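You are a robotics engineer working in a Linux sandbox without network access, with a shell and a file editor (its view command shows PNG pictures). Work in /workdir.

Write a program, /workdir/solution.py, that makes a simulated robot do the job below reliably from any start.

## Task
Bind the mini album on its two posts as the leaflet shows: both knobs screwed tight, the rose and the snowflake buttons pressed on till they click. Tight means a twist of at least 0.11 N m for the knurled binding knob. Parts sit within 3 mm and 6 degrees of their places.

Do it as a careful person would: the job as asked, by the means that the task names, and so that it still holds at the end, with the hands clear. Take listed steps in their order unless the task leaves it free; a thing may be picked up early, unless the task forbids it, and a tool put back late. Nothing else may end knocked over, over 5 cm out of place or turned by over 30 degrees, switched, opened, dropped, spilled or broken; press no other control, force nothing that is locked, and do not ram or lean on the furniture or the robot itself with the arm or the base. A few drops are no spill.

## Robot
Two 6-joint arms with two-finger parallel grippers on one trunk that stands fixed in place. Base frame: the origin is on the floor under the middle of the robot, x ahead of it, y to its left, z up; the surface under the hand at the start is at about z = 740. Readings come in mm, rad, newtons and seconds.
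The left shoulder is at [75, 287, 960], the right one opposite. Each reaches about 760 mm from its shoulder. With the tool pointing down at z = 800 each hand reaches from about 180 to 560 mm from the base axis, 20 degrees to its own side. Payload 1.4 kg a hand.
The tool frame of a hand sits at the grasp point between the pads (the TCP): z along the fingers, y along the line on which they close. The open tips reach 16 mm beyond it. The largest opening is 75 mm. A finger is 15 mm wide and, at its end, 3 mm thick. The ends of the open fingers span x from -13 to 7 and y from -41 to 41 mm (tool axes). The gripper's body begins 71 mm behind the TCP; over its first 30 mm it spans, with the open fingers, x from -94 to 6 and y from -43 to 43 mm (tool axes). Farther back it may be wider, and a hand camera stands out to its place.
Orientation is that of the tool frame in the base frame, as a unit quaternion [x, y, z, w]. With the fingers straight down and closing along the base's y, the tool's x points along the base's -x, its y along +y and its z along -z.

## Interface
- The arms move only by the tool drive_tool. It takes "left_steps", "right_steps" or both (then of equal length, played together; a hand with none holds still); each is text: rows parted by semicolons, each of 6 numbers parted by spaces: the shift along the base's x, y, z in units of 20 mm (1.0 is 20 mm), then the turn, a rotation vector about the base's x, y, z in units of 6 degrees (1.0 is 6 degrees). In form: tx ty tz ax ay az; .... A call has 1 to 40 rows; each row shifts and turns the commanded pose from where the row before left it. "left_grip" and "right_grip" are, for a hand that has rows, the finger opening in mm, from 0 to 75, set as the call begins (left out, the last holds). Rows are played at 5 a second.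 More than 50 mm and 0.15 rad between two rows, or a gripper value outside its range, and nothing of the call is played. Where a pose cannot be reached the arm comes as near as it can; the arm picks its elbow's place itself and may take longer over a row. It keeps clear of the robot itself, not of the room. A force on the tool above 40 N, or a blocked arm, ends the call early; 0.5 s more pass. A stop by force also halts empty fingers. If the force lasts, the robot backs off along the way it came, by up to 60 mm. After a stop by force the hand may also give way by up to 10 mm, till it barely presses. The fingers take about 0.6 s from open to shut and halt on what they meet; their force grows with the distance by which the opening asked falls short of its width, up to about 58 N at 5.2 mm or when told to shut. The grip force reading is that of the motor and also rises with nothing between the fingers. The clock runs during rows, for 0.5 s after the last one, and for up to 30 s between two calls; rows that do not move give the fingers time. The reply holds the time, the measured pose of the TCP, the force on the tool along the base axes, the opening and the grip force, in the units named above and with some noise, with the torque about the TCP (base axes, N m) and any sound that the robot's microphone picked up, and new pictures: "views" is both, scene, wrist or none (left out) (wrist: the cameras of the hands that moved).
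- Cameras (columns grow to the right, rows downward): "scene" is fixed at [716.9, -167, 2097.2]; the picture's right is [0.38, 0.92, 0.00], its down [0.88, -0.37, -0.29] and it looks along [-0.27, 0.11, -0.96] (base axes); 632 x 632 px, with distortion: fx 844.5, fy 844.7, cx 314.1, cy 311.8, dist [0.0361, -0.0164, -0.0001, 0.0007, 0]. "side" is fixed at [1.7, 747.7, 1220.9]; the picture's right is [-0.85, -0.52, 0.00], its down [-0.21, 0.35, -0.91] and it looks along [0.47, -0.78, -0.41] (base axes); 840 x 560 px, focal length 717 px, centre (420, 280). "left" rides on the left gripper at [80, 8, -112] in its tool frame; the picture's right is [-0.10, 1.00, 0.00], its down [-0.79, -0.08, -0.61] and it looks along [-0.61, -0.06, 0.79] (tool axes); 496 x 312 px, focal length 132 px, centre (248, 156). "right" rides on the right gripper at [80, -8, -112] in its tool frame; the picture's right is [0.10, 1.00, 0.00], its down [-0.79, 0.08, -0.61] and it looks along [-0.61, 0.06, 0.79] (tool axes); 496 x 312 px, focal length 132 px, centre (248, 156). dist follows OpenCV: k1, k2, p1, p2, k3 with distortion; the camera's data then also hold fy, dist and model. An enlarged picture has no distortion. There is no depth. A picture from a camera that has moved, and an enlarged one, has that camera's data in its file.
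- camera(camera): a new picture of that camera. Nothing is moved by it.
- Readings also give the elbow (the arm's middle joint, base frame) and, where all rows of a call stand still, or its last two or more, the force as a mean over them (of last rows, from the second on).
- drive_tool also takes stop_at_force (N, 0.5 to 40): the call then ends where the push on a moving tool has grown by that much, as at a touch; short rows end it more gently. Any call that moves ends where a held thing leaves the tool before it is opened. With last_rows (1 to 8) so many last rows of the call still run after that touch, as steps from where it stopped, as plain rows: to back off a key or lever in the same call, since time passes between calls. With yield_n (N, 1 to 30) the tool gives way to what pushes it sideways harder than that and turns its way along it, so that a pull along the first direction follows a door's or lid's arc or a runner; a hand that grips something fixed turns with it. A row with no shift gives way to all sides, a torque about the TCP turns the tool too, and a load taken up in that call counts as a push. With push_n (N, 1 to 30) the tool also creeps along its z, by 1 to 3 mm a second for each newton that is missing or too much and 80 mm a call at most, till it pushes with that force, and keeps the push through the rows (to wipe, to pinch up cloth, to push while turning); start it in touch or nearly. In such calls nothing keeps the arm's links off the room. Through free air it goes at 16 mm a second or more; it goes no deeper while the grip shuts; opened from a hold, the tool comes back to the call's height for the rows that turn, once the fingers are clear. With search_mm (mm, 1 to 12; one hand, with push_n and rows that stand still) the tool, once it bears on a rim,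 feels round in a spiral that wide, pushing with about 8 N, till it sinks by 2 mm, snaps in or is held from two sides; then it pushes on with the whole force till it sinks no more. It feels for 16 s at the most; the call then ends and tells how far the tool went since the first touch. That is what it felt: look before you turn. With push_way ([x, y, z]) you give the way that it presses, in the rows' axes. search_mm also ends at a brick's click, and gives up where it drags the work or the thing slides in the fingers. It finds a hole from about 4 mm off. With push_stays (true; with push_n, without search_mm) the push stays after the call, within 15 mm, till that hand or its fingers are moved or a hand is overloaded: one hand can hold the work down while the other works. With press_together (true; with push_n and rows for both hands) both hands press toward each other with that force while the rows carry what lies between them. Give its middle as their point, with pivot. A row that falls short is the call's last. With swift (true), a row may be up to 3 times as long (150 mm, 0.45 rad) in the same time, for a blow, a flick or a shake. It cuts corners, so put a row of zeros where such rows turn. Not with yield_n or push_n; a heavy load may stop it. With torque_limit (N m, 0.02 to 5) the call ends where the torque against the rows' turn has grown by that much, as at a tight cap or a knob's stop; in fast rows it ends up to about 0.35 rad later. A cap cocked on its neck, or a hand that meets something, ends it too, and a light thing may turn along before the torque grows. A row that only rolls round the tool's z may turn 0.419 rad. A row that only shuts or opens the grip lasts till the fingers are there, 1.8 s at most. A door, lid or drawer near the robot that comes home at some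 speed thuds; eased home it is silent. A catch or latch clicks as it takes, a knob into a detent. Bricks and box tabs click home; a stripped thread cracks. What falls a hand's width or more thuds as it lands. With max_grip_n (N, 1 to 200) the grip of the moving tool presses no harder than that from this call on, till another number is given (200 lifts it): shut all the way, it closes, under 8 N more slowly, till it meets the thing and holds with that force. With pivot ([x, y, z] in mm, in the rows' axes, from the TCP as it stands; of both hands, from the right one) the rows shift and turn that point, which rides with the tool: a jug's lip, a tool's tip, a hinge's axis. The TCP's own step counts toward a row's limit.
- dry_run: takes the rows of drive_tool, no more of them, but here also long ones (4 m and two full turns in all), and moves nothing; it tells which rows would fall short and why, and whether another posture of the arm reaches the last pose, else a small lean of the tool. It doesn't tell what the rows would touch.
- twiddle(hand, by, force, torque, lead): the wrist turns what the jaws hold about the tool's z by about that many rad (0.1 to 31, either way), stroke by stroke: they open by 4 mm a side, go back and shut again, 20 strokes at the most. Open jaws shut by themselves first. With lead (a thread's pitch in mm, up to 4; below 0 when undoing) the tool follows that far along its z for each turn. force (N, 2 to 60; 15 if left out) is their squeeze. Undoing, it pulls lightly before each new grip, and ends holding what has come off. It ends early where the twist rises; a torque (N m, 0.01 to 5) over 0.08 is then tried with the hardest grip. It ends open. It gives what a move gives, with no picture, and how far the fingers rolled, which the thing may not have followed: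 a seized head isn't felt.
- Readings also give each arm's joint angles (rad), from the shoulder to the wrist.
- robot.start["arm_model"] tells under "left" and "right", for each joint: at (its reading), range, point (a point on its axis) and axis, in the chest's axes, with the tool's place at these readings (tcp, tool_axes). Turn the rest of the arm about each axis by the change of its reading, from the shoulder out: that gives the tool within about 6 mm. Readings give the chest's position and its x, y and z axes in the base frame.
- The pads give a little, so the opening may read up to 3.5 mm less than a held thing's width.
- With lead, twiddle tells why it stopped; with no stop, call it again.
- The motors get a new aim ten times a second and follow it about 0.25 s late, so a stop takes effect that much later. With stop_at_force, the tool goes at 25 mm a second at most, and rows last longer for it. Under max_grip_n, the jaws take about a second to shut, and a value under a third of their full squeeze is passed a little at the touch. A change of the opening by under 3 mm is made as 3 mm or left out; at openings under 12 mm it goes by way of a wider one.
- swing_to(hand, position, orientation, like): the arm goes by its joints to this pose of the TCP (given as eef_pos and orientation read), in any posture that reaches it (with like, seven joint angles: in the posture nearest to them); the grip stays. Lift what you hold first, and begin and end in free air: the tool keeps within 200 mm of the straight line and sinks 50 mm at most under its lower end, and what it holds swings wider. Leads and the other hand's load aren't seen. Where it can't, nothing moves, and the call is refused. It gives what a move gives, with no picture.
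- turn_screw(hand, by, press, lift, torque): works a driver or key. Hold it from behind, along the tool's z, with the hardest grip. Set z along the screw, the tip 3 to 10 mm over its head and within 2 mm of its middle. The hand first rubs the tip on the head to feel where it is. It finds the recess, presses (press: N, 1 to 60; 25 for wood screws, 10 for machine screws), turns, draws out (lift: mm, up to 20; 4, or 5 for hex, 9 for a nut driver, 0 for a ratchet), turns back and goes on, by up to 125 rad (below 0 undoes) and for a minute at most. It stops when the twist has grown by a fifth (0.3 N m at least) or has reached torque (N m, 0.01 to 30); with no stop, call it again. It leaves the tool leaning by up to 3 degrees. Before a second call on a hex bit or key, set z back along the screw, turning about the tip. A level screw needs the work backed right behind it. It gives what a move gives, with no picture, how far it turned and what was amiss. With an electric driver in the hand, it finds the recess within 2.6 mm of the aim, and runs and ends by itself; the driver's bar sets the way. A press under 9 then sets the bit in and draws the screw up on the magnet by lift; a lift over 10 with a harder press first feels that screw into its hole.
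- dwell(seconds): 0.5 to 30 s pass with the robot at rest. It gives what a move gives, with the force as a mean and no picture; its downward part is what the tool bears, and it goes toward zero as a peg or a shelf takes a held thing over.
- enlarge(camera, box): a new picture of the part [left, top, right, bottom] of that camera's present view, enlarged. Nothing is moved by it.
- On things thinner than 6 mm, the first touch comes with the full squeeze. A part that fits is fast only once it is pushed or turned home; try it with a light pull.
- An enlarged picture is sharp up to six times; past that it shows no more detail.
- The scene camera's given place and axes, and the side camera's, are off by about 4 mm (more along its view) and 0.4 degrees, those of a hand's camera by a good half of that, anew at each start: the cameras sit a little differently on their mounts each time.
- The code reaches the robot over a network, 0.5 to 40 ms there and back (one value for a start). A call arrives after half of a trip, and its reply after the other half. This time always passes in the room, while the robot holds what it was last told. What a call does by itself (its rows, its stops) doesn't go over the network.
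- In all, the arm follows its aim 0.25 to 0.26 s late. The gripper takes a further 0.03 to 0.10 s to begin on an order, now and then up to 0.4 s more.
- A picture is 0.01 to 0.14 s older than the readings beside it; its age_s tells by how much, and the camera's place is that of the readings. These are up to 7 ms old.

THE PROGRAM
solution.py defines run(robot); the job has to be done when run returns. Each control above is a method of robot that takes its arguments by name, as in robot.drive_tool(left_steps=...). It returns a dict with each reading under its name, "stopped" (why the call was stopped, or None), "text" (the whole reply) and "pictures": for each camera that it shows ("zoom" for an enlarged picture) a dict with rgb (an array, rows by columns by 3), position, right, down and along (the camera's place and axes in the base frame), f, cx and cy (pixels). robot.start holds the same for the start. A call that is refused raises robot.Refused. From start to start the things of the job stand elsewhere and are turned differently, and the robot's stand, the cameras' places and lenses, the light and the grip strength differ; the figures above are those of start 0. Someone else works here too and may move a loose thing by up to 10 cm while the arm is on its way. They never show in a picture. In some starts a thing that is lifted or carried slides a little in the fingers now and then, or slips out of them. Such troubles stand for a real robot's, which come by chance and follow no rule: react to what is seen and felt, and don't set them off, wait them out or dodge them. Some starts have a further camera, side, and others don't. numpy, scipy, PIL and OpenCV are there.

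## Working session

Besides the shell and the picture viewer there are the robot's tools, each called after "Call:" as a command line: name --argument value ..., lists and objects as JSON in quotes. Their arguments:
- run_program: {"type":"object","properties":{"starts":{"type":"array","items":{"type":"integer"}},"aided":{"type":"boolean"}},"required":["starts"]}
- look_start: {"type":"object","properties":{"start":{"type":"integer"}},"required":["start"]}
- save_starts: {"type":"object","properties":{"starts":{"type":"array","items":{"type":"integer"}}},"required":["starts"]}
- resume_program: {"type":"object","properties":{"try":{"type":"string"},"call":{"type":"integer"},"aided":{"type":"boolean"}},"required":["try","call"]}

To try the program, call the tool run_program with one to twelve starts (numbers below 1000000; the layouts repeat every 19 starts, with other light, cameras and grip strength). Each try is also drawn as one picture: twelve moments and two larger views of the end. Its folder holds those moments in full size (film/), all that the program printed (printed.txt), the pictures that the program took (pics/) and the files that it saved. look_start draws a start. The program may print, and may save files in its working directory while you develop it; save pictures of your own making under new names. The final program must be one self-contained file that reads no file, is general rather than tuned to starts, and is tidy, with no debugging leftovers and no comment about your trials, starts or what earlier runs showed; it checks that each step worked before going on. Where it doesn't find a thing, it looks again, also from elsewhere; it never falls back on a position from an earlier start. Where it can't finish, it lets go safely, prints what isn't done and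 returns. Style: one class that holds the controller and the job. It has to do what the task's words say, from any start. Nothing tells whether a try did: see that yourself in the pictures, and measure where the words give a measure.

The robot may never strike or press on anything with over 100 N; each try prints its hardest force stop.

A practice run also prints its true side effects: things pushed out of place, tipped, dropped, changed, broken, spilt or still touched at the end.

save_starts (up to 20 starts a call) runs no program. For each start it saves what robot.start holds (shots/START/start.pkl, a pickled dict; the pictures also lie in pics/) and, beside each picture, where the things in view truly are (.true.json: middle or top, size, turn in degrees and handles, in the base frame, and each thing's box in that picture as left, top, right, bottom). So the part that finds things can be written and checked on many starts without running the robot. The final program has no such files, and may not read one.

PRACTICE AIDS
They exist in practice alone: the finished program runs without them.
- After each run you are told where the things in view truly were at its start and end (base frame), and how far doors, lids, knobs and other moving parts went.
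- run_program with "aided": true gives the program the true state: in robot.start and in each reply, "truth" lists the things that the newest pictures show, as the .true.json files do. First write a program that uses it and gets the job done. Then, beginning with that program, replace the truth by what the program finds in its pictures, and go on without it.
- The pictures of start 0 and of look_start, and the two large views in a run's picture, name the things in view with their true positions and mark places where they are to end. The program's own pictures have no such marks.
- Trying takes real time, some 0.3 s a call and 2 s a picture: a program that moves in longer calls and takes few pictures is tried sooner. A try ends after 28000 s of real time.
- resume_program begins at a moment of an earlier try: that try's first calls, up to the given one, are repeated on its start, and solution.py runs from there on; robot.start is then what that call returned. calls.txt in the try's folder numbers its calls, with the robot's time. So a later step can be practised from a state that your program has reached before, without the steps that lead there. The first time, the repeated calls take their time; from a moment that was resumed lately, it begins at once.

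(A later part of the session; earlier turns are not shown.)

```bash
cd /workdir; cat src/d_arm.py
```

```text
class AlbumBinder:
    """Controller and job. The world frame is the base frame as the scene camera sees it."""

    def __init__(self, robot):
        self.robot = robot
        self.reading = robot.start
        self.left, self.right = self.new_arm('left', 1), self.new_arm('right', -1)
        self.jig, self.stack, self.vacant = None, 2.5, []

    def trace(self, *what):
        pass

    # ------------------------------------------------------------ kinematics

    def new_arm(self, name, side):
        start = self.robot.start
        model, chest = start['arm_model'][name], frame(start['chest position'])
        axes = np.array(model['axis'])[JOINTS]
        tool_axes = Rotation.from_matrix(np.array(model['tool_axes']).T).as_matrix()
        arm = SimpleNamespace(
            name=name, side=side, zero=np.array(model['at'])[JOINTS], range=np.array(model['range'])[JOINTS],
            points=put(chest, np.array(model['point'])[JOINTS]), axes=axes / np.linalg.norm(axes, axis=1)[:, None],
            home=chest @ frame(model['tcp'], tool_axes), play=np.zeros(6), way=np.zeros(6), grip=75.0,
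            held=None, part=None,
            hidden=np.r_[np.zeros(18), -PLAY, np.zeros(12)], doubt=np.diag(DOUBT ** 2), looked_from=None,
            lag=np.c_[np.zeros(6), FRICTION, np.zeros(6)], lag_doubt=np.array([np.diag([.008, .002, .008]) ** 2] * 6))
        arm.q, arm.command = arm.zero.copy(), arm.home.copy()
        arm.picture = start['pictures'][name]
        arm.mount = inv(arm.home) @ camera_pose(arm.picture)
        return arm

    @staticmethod
    def linkage(arm, q):
        """Tool pose that the motors read at q, its Jacobian, and the lever of the hand's weight on each joint."""
        R, t, axes, points = np.eye(3), np.zeros(3), np.zeros((6, 3)), np.zeros((6, 3))
        for i in range(6):
            axes[i], points[i] = R @ arm.axes[i], R @ arm.points[i] + t
            R = R @ rot(arm.axes[i] * (q[i] - arm.zero[i]))
            t = points[i] - R @ arm.points[i]
        T = frame(t, R) @ arm.home
        lever = np.cross(axes, put(T, (-44, 0, -140)) - points)[:, 2] / 400
        return T, np.vstack([np.cross(axes, T[:3, 3] - points).T, axes.T]), lever

    def true_tool(self, arm, q, play):
        """Where the tool truly is at motor angles q, with the Jacobians by q and by the hidden errors."""
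        stand, zero, sag, slack, seat, rest = arm.hidden.reshape(6, 6)
        lever = self.linkage(arm, q)[2]
        T, J, _ = self.linkage(arm, q + zero + sag * lever + slack * play)
        swing = T[:3, 3] - arm.points[0]
        T = moved(T @ twist(seat + rest), np.r_[stand[:3] + np.cross(stand[3:], swing), stand[3:]])
        by_stand, by_seat = np.eye(6), np.kron(np.eye(2), T[:3, :3])
        by_stand[:3, 3:] = -skew(swing)
        return T, J, np.hstack([by_stand, J, J * lever, J * play, by_seat, by_seat])

    def tool(self, arm):
        return self.true_tool(arm, arm.q, arm.play)[0]

    def solve(self, arm, target, q, play=None):
        """Motor angles near q for a true pose, or for a read pose if no play is given; and the miss in mm."""
        weight = np.array([1, 1, 1, 200, 200, 200.])
        for _ in range(40):
            T, J = (self.linkage(arm, q) if play is None else self.true_tool(arm, q, play))[:2]
            error, J = gap(T, target) * weight, J * weight[:, None]
            if size(error) < .02:
                break
            step = np.linalg.solve(J.T @ J + (4 + 3 * size(error)) * np.eye(6), J.T @ error)
            q = np.clip(q + step / max(1, np.abs(step).max() / .4), arm.range[:, 0] + .03, arm.range[:, 1] - .03)
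        return q, size(error)

    def elbow(self, arm, *poses):
        """The least bend of the elbow over these poses; zero if one is out of reach."""
        q = np.array([np.arctan2(300 - arm.side * poses[0][1, 3], poses[0][0, 3] - 60), .8, 1.3, .9, 1.4, -1.])
        bends = []
        for T in poses:
            q, miss = self.solve(arm, T, q, np.zeros(6))
            if miss > .5:
                return 0
            bends.append(q[2])
        return min(bends)

    def note(self, reply):
        """Takes in a reply: the motor angles that best suit both the joint and the pose readings."""
        self.reading = reply
        weight = np.array([5, 5, 5, 1000, 1000, 1000.])
        for arm in (self.left, self.right):
            q = self.read(arm, 'joint angles')[JOINTS]
            T, J, _ = self.linkage(arm, q)
            pose = frame(self.read(arm, 'eef_pos'), Rotation.from_quat(self.read(arm, 'orientation')).as_matrix())
            J = J * weight[:, None]
            q += np.linalg.solve(J.T @ J + 1e6 * np.eye(6), J.T @ (weight * gap(T, pose)))
            arm.play = np.clip(arm.play + np.where(np.abs(q - arm.q) > .001, q - arm.q, 0) / .0027, -1, 1)
            arm.q = q
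        return reply

    def read(self, arm, what):
        return np.array(self.reading[f'{arm.name}_{what}'])

    # ------------------------------------------------------------ motion

    def send(self, arm, commands, grip=None, **options):
        """Plays commanded motor angles, five a second."""
        rows, last = [], arm.command
        for q in commands:
            T = self.linkage(arm, q)[0]
            step = gap(last, T)
            count = int(max(size(step[:3]) / 48, size(step[3:]) / .145)) + 1
            rows += [np.r_[step[:3] / 20, np.degrees(step[3:]) / 6] / count] * count
            last = T
        if grip is not None:
            arm.grip = options[arm.name + '_grip'] = float(np.clip(grip, 0, 75))
        for first in range(0, len(rows), 40):
            options[arm.name + '_steps'] = ';'.join(' '.join(f'{v:.6f}' for v in row) for row in rows[first:first + 40])
            reply = self.note(self.robot.drive_tool(**options))
            if reply['stopped']:
                arm.command = self.linkage(arm, arm.q)[0]
                return reply['stopped']
        arm.command = last
        return None

    def lead(self, arm, q, way):
        """How far the command must lie ahead of q, against friction and weight, when the joints move that way."""
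        return (arm.lag * np.c_[np.ones(6), way, self.linkage(arm, q)[2]]).sum(1)

    def learn_lag(self, arm, command, way):
        _, J, lever = self.linkage(arm, arm.q)
        features, scatter = np.c_[np.ones(6), way, lever], np.linalg.norm(np.linalg.pinv(J)[:, :3], axis=1)
        for j in np.flatnonzero(np.abs(way) == 1):
            f, P = features[j], arm.lag_doubt[j] + np.diag([.0007 ** 2, 0, 0])
            gain = P @ f / (f @ P @ f + .003 ** 2 + scatter[j] ** 2)
            arm.lag[j] += gain * np.clip(command[j] - arm.q[j] - arm.lag[j] @ f, -.012, .012)
            arm.lag_doubt[j] = P - np.outer(gain, f @ P)

    def follow(self, arm, poses, grip=None, free=True, **options):
        """Leads the tool through true poses, one each fifth of a second."""
        q, way, commands, went = arm.q, arm.way, [], np.zeros(6)
        for T in poses:
            ahead = self.solve(arm, T, q, way)[0]
            way = np.clip(way + (ahead - q) / .004, -1, 1)
            went = np.where(went * (ahead - q) < 0, 0, went) + ahead - q
            q = ahead
            commands.append(q + self.lead(arm, q, way))
        stopped = self.send(arm, commands + commands[-1:], grip, **options)
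        arm.way = way
        if free and not stopped:
            self.learn_lag(arm, commands[-1], np.where(np.abs(went) > .025, way, 0))
        return stopped

    def glide(self, arm, *targets, speed=200, **options):
        """Straight moves through the targets, eased at both ends."""
        corners = [self.tool(arm), *targets]
        legs = [gap(a, b) for a, b in zip(corners, corners[1:])]
        ends = np.cumsum([0] + [max(size(leg[:3]), 250 * size(leg[3:]), 1e-3) for leg in legs])
        count = int(ends[-1] / speed * 5 * 1.4) + 4
        poses = []
        for t in np.arange(1, count + 1) / count:
            s = ends[-1] * t * t * (3 - 2 * t)
            i = min(np.searchsorted(ends, s, 'right'), len(legs)) - 1
            poses.append(moved(corners[i], legs[i] * (s - ends[i]) / (ends[i + 1] - ends[i])))
        return self.follow(arm, poses, **options)

    def hold_still(self, arm, rows=1, **options):
        command = self.solve(arm, arm.command, arm.q)[0]
        return self.send(arm, [command] * rows, **options)

    def swing_onto(self, arm, point, goal, joints):
        """Motor angles that take `point` (a pose in the tool's frame) to the goal when only these joints move.

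        The shoulder alone answers for the height, two more joints for the place, a fourth for the heading.
        """
        q, play = arm.q.copy(), arm.play.copy()
        play[1], rows = 1, {1: [2], 3: [0, 1, 2], 4: [0, 1, 2, 5]}[len(joints)]
        for _ in range(3):
            T, J, _ = self.true_tool(arm, q, play)
            J[:3] -= skew(T[:3, :3] @ point[:3, 3]) @ J[3:]
            miss = gap(T @ point, goal)
            q[joints] += np.linalg.solve(J[rows][:, joints], miss[rows])
        return q, miss, J

    def aim(self, arm, point, goal, spread=0, height=6, tolerance=.55):
        """Sets the wrist so that lowering the shoulder alone takes `point` onto the goal.

        The joints stick and slip by a millimetre or so; those that are off are backed off and eased in again.
        """
        posture = self.solve(arm, raised(goal, height) @ inv(point), arm.q, arm.play)[0]
        trim, count = np.zeros(6), np.zeros(6)
        for attempt in range(9):
            miss = self.swing_onto(arm, point, goal, [1])[1]
            above = (self.tool(arm) @ point)[2, 3] - goal[2, 3]
            if max(size(miss[:2]), spread * abs(miss[5])) < tolerance + .07 * attempt and 1.5 < above < height + 5:
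                break
            q, _, J = self.swing_onto(arm, point, goal, [1, 3, 4, 5] if spread else [1, 3, 4])
            q[1] += height / J[2, 1]
            effect = np.abs(q - arm.q) * (np.linalg.norm(J[:2] - np.outer(J[:2, 1], J[2]) / J[2, 1], axis=0)
                                          + spread * np.abs(J[5]))
            moving = effect > min(.6 * tolerance, .99 * effect.max())
            moving[1] = not 3 < above < height + 4
            way = np.where(J[2] > 0, -1, 1) * moving
            q = np.where(moving, q - (way - arm.play) * arm.hidden[18:24], np.clip(arm.q, posture - .008, posture + .008))
            command, back = q + self.lead(arm, q, way) + trim * moving, way * (2 * arm.lag[:, 1] + .014)
            self.send(arm, [command - back * share for share in (1, 1, .6, .3, .12, .04, 0, 0)])
            arm.play[moving], arm.way = way[moving], way * 1.0
            count += moving
            trim += np.clip(q - arm.q, -.008, .008) * moving / (count + 1.5)
            self.trace('aim', arm, dict(miss=miss, above=above, off=(arm.q - q) * 1e3, moving=moving))
        return self.swing_onto(arm, point, goal, [1])[1]

    def dip(self, arm, point, goal, depth):
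        """Lowers the shoulder alone, towards `depth` under the goal; gives the height reached over the goal."""
        start, end = arm.q, self.swing_onto(arm, point, raised(goal, -depth), [1])[0]
        arm.way = np.eye(6)[1]
        steps = [start + (end - start) * share for share in (.3, .65, 1, 1)]
        self.send(arm, [q + self.lead(arm, q, arm.way) for q in steps])
        return (self.tool(arm) @ point)[2, 3] - goal[2, 3]

    # ------------------------------------------------------------ looking with a hand camera

    def zoom(self, arm, points, margin=8):
        """Enlarged picture of the hand camera around points given in its frame."""
        uv = pixels(arm.picture, np.asarray(points))
        full = np.array(arm.picture['rgb'].shape[1::-1])
        half = full / 2 * np.clip(((np.ptp(uv, axis=0) + 2 * margin) / full).max(), 1 / 6, 1)
        middle = np.clip((uv.min(0) + uv.max(0)) / 2, half, full - half)
        box = [int(round(v)) for v in (*(middle - half), *(middle + half))]
        return self.robot.enlarge(camera=arm.name, box=box)['pictures']['zoom']

    def camera(self, arm):
        return self.tool(arm) @ arm.mount

    def finger_solids(self, arm):
        width = float(self.read(arm, 'width'))
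        return [put(inv(arm.mount), (piece + (0, width / 2, 0)) * (1, side, 1)) for piece in FINGER for side in (1, -1)]

    def age_calibration(self, arm):
        """The local rest of the calibration holds only near the place where it was seen."""
        here = self.linkage(arm, arm.q)[0]
        way = gap(here, here if arm.looked_from is None else arm.looked_from)
        keep = np.r_[np.ones(30), [np.exp(-(3 + size(way[:3]) + 200 * size(way[3:])) / 80)] * 6]
        arm.hidden *= keep
        arm.doubt = arm.doubt * np.outer(keep, keep) + np.diag((1 - keep ** 2) * DOUBT ** 2)
        arm.looked_from = here

    def sight_jacobian(self, arm, seen):
        """World pose of a thing seen at `seen`, and how the hidden errors move it in its own axes."""
        T, _, H = self.true_tool(arm, arm.q, arm.play)
        world = T @ arm.mount @ seen
        carry = np.eye(6)
        carry[:3, 3:] = -skew(world[:3, 3] - T[:3, 3])
        return world, np.kron(np.eye(2), world[:3, :3].T) @ carry @ H

    def calibrate(self, arm, fit, known, free=()):
        """Corrects the hidden errors by a thing seen whose pose is known, but for the `free` components."""
        noise = np.linalg.inv(fit.info + 1e-6 * np.eye(6)) + np.diag([.1] * 3 + [.0008] * 3) ** 2
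        used = [i for i in range(6) if i not in free]
        before = arm.hidden.copy()
        for _ in range(3):
            world, H = self.sight_jacobian(arm, fit.T)
            target = lying(*world[:2, 3], known[2, 3], heading(world)) if free else known
            H = H[used]
            gain = arm.doubt @ H.T @ np.linalg.inv(H @ arm.doubt @ H.T + noise[np.ix_(used, used)])
            arm.hidden = before + gain @ (untwist(inv(world) @ target)[used] + H @ (arm.hidden - before))
        arm.doubt = arm.doubt - gain @ H @ arm.doubt
```

```bash
cd /workdir; cat src/e_sheets.py
```

```text
    def centre_fingers(self, arm):
        """Finds the open fingertips in the hand camera, which tells how the camera truly sits."""
        T, width = inv(arm.mount), float(self.read(arm, 'width'))
        pic = self.zoom(arm, put(T, block(-10, 5, -width / 2 - 8, width / 2 + 8, -15, 18)), 3)
        fit = best_fit(pic, finger_model(width), T, [(x, y, 0) for x in (-3, 0, 3) for y in (-3, 0, 3)],
                       prior=np.diag([1e-3] * 3 + [1e6] * 3), reaches=(12, 8, 5, 3, 2))
        self.trace('fingers', arm, pic, fit, T)
        if fit.share > .75:
            arm.mount = inv(fit.T)
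        return fit.share > .75

    def obstacles(self, arm):
        """What hides things from the hand camera: the fingers, what they hold, and the stack on the jig."""
        solids = self.finger_solids(arm)
        if arm.held is not None:
            solids += [put(inv(arm.mount) @ arm.held, solid) for solid in arm.part.solids]
        return solids

    def look_at_jig(self, arm, lost=False):
        """Corrects the arm's calibration by a look at the jig."""
        self.age_calibration(arm)
        model, T = jig_model(self.stack), inv(self.camera(arm)) @ self.jig
        pic = self.zoom(arm, put(T, block(-50, 50, -80, 80, 0, 0)), 25 if lost else 6)
        stack = [put(T, block(-29, 29, -55, 55, 2.5, self.stack + 4))] * (self.stack > 3)
        hidden = shade(pic, self.obstacles(arm) + stack)
        leans = ((0, 0), (.09, 0), (-.09, 0), (0, .09), (0, -.09)) if lost else ((0, 0),)
        guesses = [inv(arm.mount) @ turn(x, y) @ arm.mount @ T @ frame((0, 0, z))
                   for x, y in leans for z in ((0, -8, 8) if lost else (0, -4, 4))]
        span, yaws = (40, np.arange(-3, 4) * .05) if lost else (10, (-.02, 0, .02))
        found = [search_edges(pic, model, guess, 2, span, yaws, 2 if lost else 1, hidden) for guess in guesses]
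        starts = [T] + [pose for _, pose in sorted(found, key=lambda item: -item[0])[:3]]
        fit = max((fit_edges(pic, model, start, hidden=hidden, reaches=(8, 5, 3, 2, 2)) for start in starts),
                  key=lambda fit: fit.score)
        self.trace('jig', arm, pic, fit, T, hidden)
        seen = fit.share > .7 and fit.score > 30
        if seen:
            self.calibrate(arm, fit, self.jig)
        return seen

    def lean_for(self, arm, place, alpha, heights=(0,), bend=.7):
        """The least forward lean with which the hand gets to these heights over a place."""
        for beta in np.radians(np.arange(0, 50, 2)):
            G = grip_pose(arm.side, alpha, beta)
            if self.elbow(arm, *[raised(place, h) @ G for h in heights]) > bend:
                break
        return G

    def calibrate_on_jig(self, arm):
        centred, seen = False, 0
        for x, y, z, alpha, yaw in CALIBRATION_VIEWS:
            place = self.jig @ lying(x, y * arm.side, z, np.radians(yaw) * arm.side)
            self.glide(arm, place @ self.lean_for(arm, place, np.radians(alpha)), grip=75)
            centred = centred or self.centre_fingers(arm)
            seen += self.look_at_jig(arm, lost=seen < 3)
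        return seen >= 3

    def look_at_sheet(self, arm, part, span):
        """Finds a lying sheet within `span` of where it is thought to be."""
        self.age_calibration(arm)
        model, T = sheet_model(part.kind), inv(self.camera(arm)) @ part.pose
        pic = self.zoom(arm, put(T, np.vstack(part.solids)), 3 + span * .7)
        hidden = shade(pic, self.finger_solids(arm))
        start = search_edges(pic, model, T, 2.5, span, np.arange(-4, 5) * .03, hidden=hidden)[1]
        fit = best_fit(pic, model, start, [(0, y, 0) for y in (-2.5, 0, 2.5)], hidden=hidden,
                       prior=np.diag([.01] * 3 + [3000] * 2 + [10]))
        self.trace(part.kind, arm, pic, fit, T, hidden)
        if fit.share < .6:
            return False
        self.calibrate(arm, fit, part.pose, (0, 1, 5))
        seen = self.camera(arm) @ fit.T
        part.pose = lying(*seen[:2, 3], part.pose[2, 3], heading(seen))
        return True

    def look_at_held(self, arm, afresh=False):
        """Finds how the held sheet sits in the fingers. Its distance is told well only against the bare table."""
        model, T = sheet_model(arm.part.kind), inv(arm.mount) @ arm.held
        pic = self.zoom(arm, put(T, np.vstack(arm.part.solids)), 6)
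        hidden, prior = shade(pic, self.finger_solids(arm)), np.diag([.01] * 3 + [100, 100, 100])
        sight = inv(T)[:3, 3] / size(T[:3, 3])
        prior[:3, :3] += np.outer(sight, sight) * (.5 if afresh else 100)
        if arm.part.kind == 'spacer':
            prior[4, 4] = 1e6
        starts = [T @ frame((0, y, z)) for y, z in ((0, 0), (-2, 2), (2, -2), (-2, -2), (2, 2), (0, 5), (0, -5))]
        starts += [T @ turn(x, y) for x, y in ((.08, 0), (-.08, 0), (0, -.15), (0, -.3)) if prior[4, 4] < 1e3 or not y]
        fits = [fit_edges(pic, model, start, prior, hidden=hidden, mean=T) for start in starts]
        fit = max(fits, key=lambda fit: fit.score + 2 * (fit is fits[0]))
        self.trace('held', arm, pic, fit, T, hidden)
        if fit.share > .7:
            arm.held = arm.mount @ fit.T
        return fit.share > .7

    def hover(self, arm, part, height, grip):
        """Travels to where the hand camera sees a part well."""
        view = raised(part.pose, height) @ self.lean_for(arm, part.pose, .3, [height])
        self.travel(arm, view, grip=grip)

    def travel(self, arm, target, **options):
        """Goes over the posts' height and keeps in front of the leaflet, which stands behind the jig."""
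        first, last = [raised(T, max(0, CLEAR - T[2, 3])) for T in (self.tool(arm), target)]
        corners, lane = [first, last], self.jig[0, 3] + 60
        if abs(first[1, 3] - last[1, 3]) > 60:
            corners[1:1] = [frame((min(0, lane - T[0, 3]), 0, 0)) @ T for T in (first, last) if T[0, 3] > lane]
        return self.glide(arm, *corners, target, **options)

    def rest(self, arm):
        self.travel(arm, frame((300, 290 * arm.side, 900)) @ grip_pose(arm.side, .26))

    def settle(self, arm, target, tolerance=1.5, **options):
        """Goes to a pose nearby, and corrects until the tool is over it."""
        aim = target
        for _ in range(4):
            self.glide(arm, aim, speed=60, **options)
            miss = gap(self.tool(arm), target)
            if size(miss[:2]) < tolerance:
                break
            aim = frame(miss[:3] / 2) @ aim

    def holds(self, arm, width, tolerance=8):
        return abs(self.read(arm, 'width') + 1.1 - width) < tolerance

    def camera_clear(self, arm, tool):
        """Whether the hand camera stays above the album and whatever stands beside the work."""
        camera = (tool @ arm.mount)[:3, 3]
        over_jig = (np.abs(put(inv(self.jig), camera)[:2]) < (65, 90)).all()
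        return camera[2] > (830 if over_jig else 820 if abs(camera[1]) > 300 else 795)

    # ------------------------------------------------------------ pages, spacers and cover

    def plan_sheet_grip(self, arm, part, onto=None):
        """The most upright grip that reaches the sheet, and the posts or another place, with the elbow well bent."""
        best, options = None, []
        for alpha, beta in product((20, 25, 30, 35), (0, 3, 6, 8, 12, 16, 20, 24)):
            grip = sheet_grip(part, arm.side, np.radians(alpha), np.radians(beta), 0 if onto else self.stack)
            if grip:
                grip.cost = ((alpha - 20) / 8) ** 2 + beta / 4 + 2 * grip.by_pad
                options.append(grip)
        over = onto.pose if onto else self.jig @ frame(POSTS.mean(0) + (-HOLES[part.kind], 0, 8))
        for grip in sorted(options, key=lambda grip: grip.cost):
            taking = part.pose @ grip.pose
            if best and grip.cost > best.cost or not self.camera_clear(arm, taking):
                continue
            bends = self.elbow(arm, taking, raised(taking, 20)), self.elbow(arm, over @ grip.pose)
            grip.cost += 50 * max(0, .8 - bends[0]) ** 2 + 50 * max(0, (.8 if onto else 1.15) - bends[1]) ** 2
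            grip.bends = bends
            if min(bends) > .45 and (not best or grip.cost < best.cost):
                best = grip
        return best

    def plan_fetch(self, part):
        """The arm and the grip for a sheet, and the place to move it to first if no grip reaches the posts."""
        arms = sorted((self.left, self.right), key=lambda arm: -arm.side * (part.pose - self.jig)[1, 3])
        plans = []
        for arm in arms:
            grip = self.plan_sheet_grip(arm, part)
            plans += [(arm, grip, None)] * bool(grip)
            if grip and grip.cost < 7:
                break
        if plans:
            return min(plans, key=lambda plan: plan[1].cost)
        for place in sorted(self.vacant, key=lambda place: size((place.pose - self.jig)[:2, 3])):
            there = new_part(part.kind, place.pose, place.floor)
            if (place.kind == 'spacer') == (part.kind == 'spacer') and any(self.plan_sheet_grip(a, there) for a in arms):
                for arm in arms:
                    grip = self.plan_sheet_grip(arm, part, there)
                    if grip:
                        return arm, grip, place
        raise Stuck(f'the {part.kind} sheet is out of reach')

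    def take_sheet(self, arm, part, grip):
        self.hover(arm, part, 55, grip.width + 14)
        if not self.look_at_sheet(arm, part, 18):
            return False
        self.glide(arm, part.pose @ grip.approach @ grip.pose)
        if not self.look_at_sheet(arm, part, 6):
            return False
        self.settle(arm, part.pose @ grip.approach @ grip.pose, 2)
        target = part.pose @ grip.pose
        self.glide(arm, raised(target, -grip.press), speed=60, free=False)
        self.trace('down', arm, dict(miss=gap(target, self.tool(arm))))
        if (self.tool(arm) - target)[2, 3] < 4:
            self.hold_still(arm, 3, grip=0, max_grip_n=32)
        self.trace('shut', arm, dict(miss=gap(target, self.tool(arm)), w=self.read(arm, 'width') - grip.width))
        if not self.holds(arm, grip.width, 2):
            self.let_go(arm, 35)
            return False
        held = inv(self.tool(arm)) @ part.pose
        arm.part, arm.held = part, frame((0, inv(grip.pose)[1, 3] - held[1, 3], 0)) @ held
        self.glide(arm, raised(self.tool(arm), 30), speed=100)
        self.look_at_held(arm, afresh=True)
        return True

    def set_down(self, arm, place):
        part = arm.part
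        self.travel(arm, raised(place.pose, 20) @ inv(arm.held))
        self.glide(arm, raised(place.pose, 1) @ inv(arm.held), speed=60, free=False)
        self.let_go(arm, 35)
        part.pose, part.floor = place.pose, place.floor

    def thread_sheet(self, arm, grip):
        """Puts the held sheet's holes over the posts and takes it down as far as it goes."""
        holes, depth = frame((HOLES[arm.part.kind], 0, 0)), POSTS[0, 2] - grip.release
        tips = self.jig @ frame(POSTS.mean(0))

        def over(height, x=0):
            return frame((x, 0, height)) @ tips @ inv(arm.held @ holes)

        def height():
            return (self.tool(arm) @ arm.held @ holes - tips)[2, 3]

        self.travel(arm, over(16))
        for shift in TRIALS:
            if not self.holds(arm, grip.width):
                break
            self.look_at_held(arm)
            self.glide(arm, over(7), speed=60)
            if not self.look_at_jig(arm):
                self.look_at_jig(arm, lost=True)
            goal = frame((*shift, 0)) @ tips
            miss = self.aim(arm, arm.held @ holes, goal, spread=36)
            z = self.dip(arm, arm.held @ holes, goal, 6)
            self.trace('dip', arm, dict(miss=miss, at=(self.tool(arm) @ arm.held @ holes - goal)[:2, 3], z=z))
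            if z < -2 and self.holds(arm, grip.width):
                for level, x in ((-11, -2), (-17, 1), (-depth, 0)):
                    self.glide(arm, over(max(level, -depth), x), speed=40, free=False)
                    self.trace('deeper', arm, dict(offset=(self.tool(arm) @ arm.held @ holes - tips)[:3, 3], z=height()))
                    if height() > level + 5.5 or level <= -depth:
                        break
                if height() < (-4 if depth < 12 else -5.5):
                    return True
            self.glide(arm, over(14), speed=60, free=False)
        return False

    def let_go(self, arm, rise):
        """Takes the load off the arm, opens the fingers and lifts the hand."""
        here = self.tool(arm)
        arm.way = np.zeros(6)
        self.send(arm, [arm.q + self.lead(arm, arm.q, arm.way)] * 2)
        self.hold_still(arm, 2, grip=self.read(arm, 'width') + 11)
        arm.held = arm.part = None
        self.glide(arm, raised(here, rise), speed=100, free=False)

    def press_down(self, arm, thickness):
        """Pushes the top sheet down the posts with the shut fingertips, as it may hang where the thread ends."""
        spot, tip = self.jig @ frame((23, 0, 0)), frame(FINGER_CORNER)
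        lean = self.lean_for(arm, spot, .4, (self.stack, 55), 1.1)[:3, :3]
        passed = (self.stack + LEDGE) / 2 + thickness - 1

        def over(height, shift=(0, 0)):
            return spot @ frame((*shift, height), lean) @ inv(tip)

        def height():
            return (self.tool(arm) @ tip - spot)[2, 3]

        self.glide(arm, over(54), speed=100, grip=0)
        for shift in np.array([(-3, 0), (0, 3), (0, -3), (2, 0)] * 3):
            self.settle(arm, over(50))
            for drag in (shift, -shift / 2):
                self.glide(arm, over(LEDGE + thickness - 8, drag), speed=40, free=False)
                self.trace('tamp', arm, dict(offset=(self.tool(arm) @ tip - spot)[:3, 3]))
                if height() < LEDGE + thickness - 4.5:
                    self.glide(arm, over(self.stack + thickness - 3), speed=60, free=False)
                    self.trace('tamped', arm, dict(z=height() - self.stack - thickness))
                if height() < passed:
                    self.glide(arm, over(60), speed=100, free=False)
                    return True
        self.glide(arm, over(60), speed=100, free=False)
        return thickness + self.stack > LEDGE - 2

    def bind_sheet(self, part):
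        thickness = 4 if part.kind == 'spacer' else 2.3
        for _ in range(8):
            arm, grip, place = self.plan_fetch(part)
            self.trace('plan', arm, dict(leans=np.degrees(grip.leans), cost=grip.cost, bends=grip.bends, relay=bool(place)))
            if self.take_sheet(arm, part, grip):
                origin = new_part(part.kind, part.pose, part.floor)
                if not place and self.thread_sheet(arm, grip):
                    self.vacant.append(origin)
                    self.let_go(arm, max(10, self.jig[2, 3] + 62 - self.tool(arm)[2, 3]))
                    if not self.press_down(arm, thickness):
                        raise Stuck(f'the {part.kind} sheet hangs on the posts')
                    self.stack += thickness
                    self.trace('seated', arm, part)
                    return self.rest(arm)
                if self.holds(arm, grip.width):
                    self.set_down(arm, place or origin)
                    self.vacant = [other for other in self.vacant if other is not place] + [origin] * bool(place)
                    self.rest(arm)
                    continue
            arm.held = arm.part = None
            self.rest(arm)
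            self.find_again(part)
        raise Stuck(f'the {part.kind} sheet would not go onto the posts')
```

```bash
cd /workdir; cat dbg.py dev.py mont.py; cat tmp/stat.py; nproc; free -g; ls runs; ls shots/0 shots/0/pics
```

```text
import numpy as np, cv2, pickle, os
np.set_printoptions(precision=2,suppress=True,linewidth=190)
def save(path,im): cv2.imwrite(path,np.ascontiguousarray(im[...,::-1]))
def draw(p,fits,k=2,hidden=None):
    im=cv2.resize(p['rgb'],None,fx=k,fy=k,interpolation=cv2.INTER_CUBIC)
    if hidden is not None: im[cv2.resize(cv2.morphologyEx(hidden,cv2.MORPH_GRADIENT,np.ones((2,2))),None,fx=k,fy=k)>160]=(255,255,0)
    for f in fits:
        for uv,ok,g in zip(f.uv,f.visible,f.good):
            if ok: cv2.circle(im,tuple(np.rint(((uv+.5)*k-.5)*8).astype(int).tolist()),6,(0,255,0) if g else (255,0,0),-1,cv2.LINE_AA,3)
    return im
def dump(name,obj):
    with open(name,'ab') as f: pickle.dump(obj,f)
def undump(name):
    out=[]
    with open(name,'rb') as f:
        while True:
            try: out.append(pickle.load(f))
            except EOFError: return out
def sixd(x): return np.r_[x[:3],np.degrees(x[3:])]
import numpy as np, cv2, json, glob, pickle
def load(s): return pickle.load(open(f'shots/{s}/start.pkl','rb'))
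def truth(s):
    T={}
    for f in glob.glob(f'shots/{s}/pics/*.true.json'):
        for t in json.load(open(f))['things']: T[(t['name'],tuple(t['centre']))]=t
    return list(T.values())
def proj(p,P):
    d=np.asarray(P,float)-p['position']
    z=d@np.asarray(p['along']); x=d@np.asarray(p['right'])/z; y=d@np.asarray(p['down'])/z
    if 'dist' in p:
        k1,k2,p1,p2,k3=p['dist']; r=x*x+y*y; g=1+k1*r+k2*r*r+k3*r**3
        x,y=x*g+2*p1*x*y+p2*(r+2*x*x), y*g+p1*(r+2*y*y)+2*p2*x*y
    return np.stack([p['cx']+p['f']*x,p['cy']+p.get('fy',p['f'])*y],-1)
def ortho(p,z,x0=180,x1=760,y0=-460,y1=460,res=1.0):
    xs=np.arange(x1,x0,-res);ys=np.arange(y1,y0,-res)
    X,Y=np.meshgrid(xs,ys,indexing='ij')
    uv=proj(p,np.stack([X,Y,np.full_like(X,z)],-1)).astype(np.float32)-0.5
    return cv2.remap(p['rgb'],uv[...,0],uv[...,1],cv2.INTER_LINEAR),X,Y
def pic(path):
    from PIL import Image
    p=json.load(open(path[:-4]+'.json'))
    p={k:(np.array(v) if isinstance(v,list) else v) for k,v in p.items()}
    p['rgb']=np.array(Image.open(path).convert('RGB')); return p
def save(path,im): cv2.imwrite(path,np.ascontiguousarray(im[...,::-1]))
def patch(p,c,yaw,z,hx,hy,res=0.1):
    # rows: local +x up ; cols: local +y left
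    a=np.radians(yaw); xs=np.arange(hx,-hx-1e-6,-res); ys=np.arange(hy,-hy-1e-6,-res)
    U,V=np.meshgrid(xs,ys,indexing='ij')
    P=np.stack([c[0]+U*np.cos(a)-V*np.sin(a),c[1]+U*np.sin(a)+V*np.cos(a),np.full_like(U,z)],-1)
    uv=proj(p,P).astype(np.float32)-0.5
    return cv2.remap(p['rgb'],uv[...,0],uv[...,1],cv2.INTER_CUBIC)
def grid(im,res,step=10):
    im=im.copy(); h,w=im.shape[:2]; k=int(round(step/res))
    for r in range(h//2%k,h,k): im[r,::4]=(255,0,0)
    for c in range(w//2%k,w,k): im[::4,c]=(255,0,0)
    return im
def ray(p,uv):
    d=np.asarray(p['along'])+(uv[0]-p['cx'])/p['f']*np.asarray(p['right'])+(uv[1]-p['cy'])/p['f']*np.asarray(p['down']); return d/np.linalg.norm(d)
def onz(p,uv,z):
    d=ray(p,uv); return p['position']+d*(z-p['position'][2])/d[2]
import sys
from PIL import Image
def mont(files,out,cols=2,scale=1.0):
    ims=[Image.open(f).convert('RGB') for f in files]
    ims=[i.resize((int(i.width*scale),int(i.height*scale)),Image.LANCZOS) for i in ims]
    w=max(i.width for i in ims);h=max(i.height for i in ims)
    rows=(len(ims)+cols-1)//cols
    M=Image.new('RGB',(w*cols,h*rows))
    for k,i in enumerate(ims): M.paste(i,((k%cols)*w,(k//cols)*h))
    M.save(out)
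if __name__=='__main__':
    mont(sys.argv[4:],sys.argv[1],int(sys.argv[2]),float(sys.argv[3]))
import sys,re,glob
num=lambda t: [float(x) for x in re.findall(r'-?\d+\.?\d*',t)]
for d in sorted(glob.glob(f'/workdir/runs/{sys.argv[1]}_start'+(sys.argv[2] if len(sys.argv)>2 else '*'))):
    print(d.split('/')[-1]); out=''; n=0
    for l in open(d+'/log.txt'):
        if l.startswith('====='): print(out) if out else None; out=l.split()[1].ljust(7); n=0
        elif ' plan ' in l: out+=' '+'/'.join('%d'%x for x in num(l.split('[')[1].split(']')[0]))+('R' if 'relay=1' in l else '')
        elif ' down ' in l: out+=' dz%.0f'%num(l.split('[')[1])[2]
        elif ' shut ' in l: w=float(l.split('w=')[1]); out+=' dw%.1f'%w if abs(w+1.1)>.6 else ''
        elif ' dip ' in l: out+=f' {float(l.split("z=")[1]):.1f}'; n=0
        elif ' deeper ' in l: out+='>%.0f'%float(l.split('z=')[1])
        elif ' tamp ' in l: out+=' T%.0f'%num(l.split('[')[1])[2]
        elif ' tamped ' in l: out+='=%.1f'%float(l.split('z=')[1])
        elif 'seated' in l: out+='  seat '+l.split()[3]
        elif l.startswith(('lost','FAILED','Trace','album.')): out+=' '+l.strip()
    print(out)
2
               total        used        free      shared  buff/cache   available
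Mem:               3           0           3           0           0           3
Swap:              0           0           0
002_start0
003_start0
004_start0
005_start1
006_start1
006_start2
007_start1
007_start2
007_start3
007_start4
008_start0
008_start3
009_start0
009_start1
009_start13
009_start3
009_start6
009_start8
010_start0
010_start13
010_start3
010_start8
011_start0
011_start2
011_start3
011_start6
011_start8
012_start0
012_start3
012_start6
012_start8
013_start0
013_start8
014_start0
015_start0
015_start1
015_start14
015_start17
015_start3
015_start7
016_start0
016_start1
016_start14
016_start17
016_start3
016_start7
017_start0
shots/0:
pics
start.pkl

shots/0/pics:
000_left.json
000_left.png
000_left.true.json
000_right.json
000_right.png
000_right.true.json
000_scene.json
000_scene.png
000_scene.true.json
000_side.json
000_side.png
000_side.true.json
```

View /workdir/start0/pics/000_scene.png

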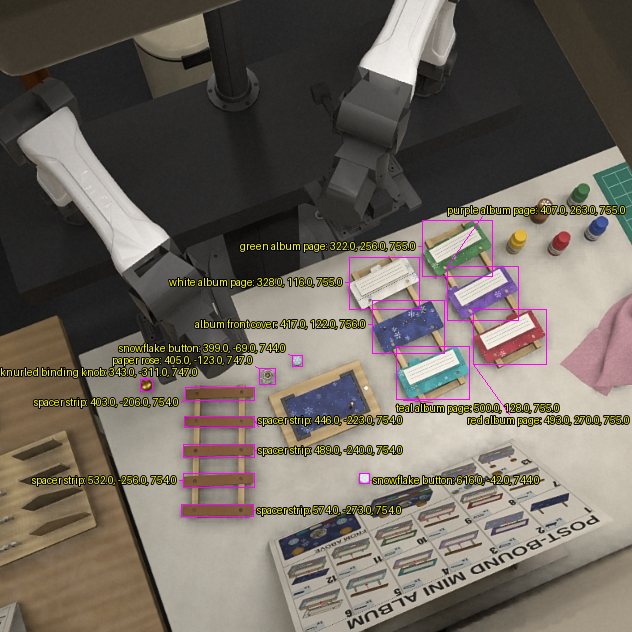

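```bash
cd /workdir; ls runs/017_start0; cat runs/017_start0/log.txt; tail -3 runs/016_start0/calls.txt | cut -c1-200; python mont.py tmp/m.jpg 6 0.33 runs/017_start0/d*.jpg
```

```text
calls.txt
d092_knob50.jpg
d093_knob20.jpg
d094_knob0.jpg
d095_knobshut.jpg
d096_knobheld.jpg
d097_knobunder.jpg
d098_wide.jpg
d099_cam.jpg
d100_cam.jpg
d101_rose50.jpg
d102_rose20.jpg
d103_rose0.jpg
d104_roseshut.jpg
d105_roseheld.jpg
d106_roseunder.jpg
d107_button50.jpg
d108_button20.jpg
d109_button0.jpg
d110_buttonshut.jpg
d111_buttonheld.jpg
d112_buttonunder.jpg
d113_cover.jpg
d114_jig.jpg
d115_cover.jpg
d116_stud.jpg
d117_jig.jpg
film
film.png
log.pkl
log.txt
pics
printed.txt
solution.py
knob 2.4433248149837614
down t=623.4 err [-1.3  -1.7  -0.43 -0.23  0.13 -0.  ] F [-3.4 -1.1  9.8] w 44.8 0.1 
shut t=627.2 err [ 0.95 -0.82 -0.49 -0.07 -0.39  0.09] F [-1.9 -2.4  8.4] w 17.0 14.7 
elbows 2.214544663893115 1.8423443833837347
rose 2.0714609579683305
down t=662.7 err [-0.65  0.55 -0.   -0.18 -0.27 -0.03] F [-0.7 -0.5  5. ] w 44.9 0.0 
shut t=665.4 err [ 0.09  1.01 -0.06 -0.08 -0.46 -0.07] F [-0.7 -3.4  5.7] w 24.0 11.9 
elbows 2.214544663893115 1.8423443833837347
button 0
down t=712.3 err [-19.71  -9.13   0.04   0.46  -1.41   0.1 ] F [-1.  -0.1  1.2] w 45.0 0.2 
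shut t=716.0 err [-18.84  -7.54  -0.19   0.57  -1.64   0.11] F [-0.8 -1.9  0.8] w 0.0 43.4 
elbows 2.214544663893115 1.8423443833837347
[114] jig right 0.17 8 [10.62 -4.18  5.18  1.07 -1.28  0.36]
[117] jig right 0.82 55 [ 0.92  0.09 -0.3  -0.25  0.05 -0.15]
370 608.9 s enlarge
371 609.3 s enlarge
372 613.9 s drive_tool
```

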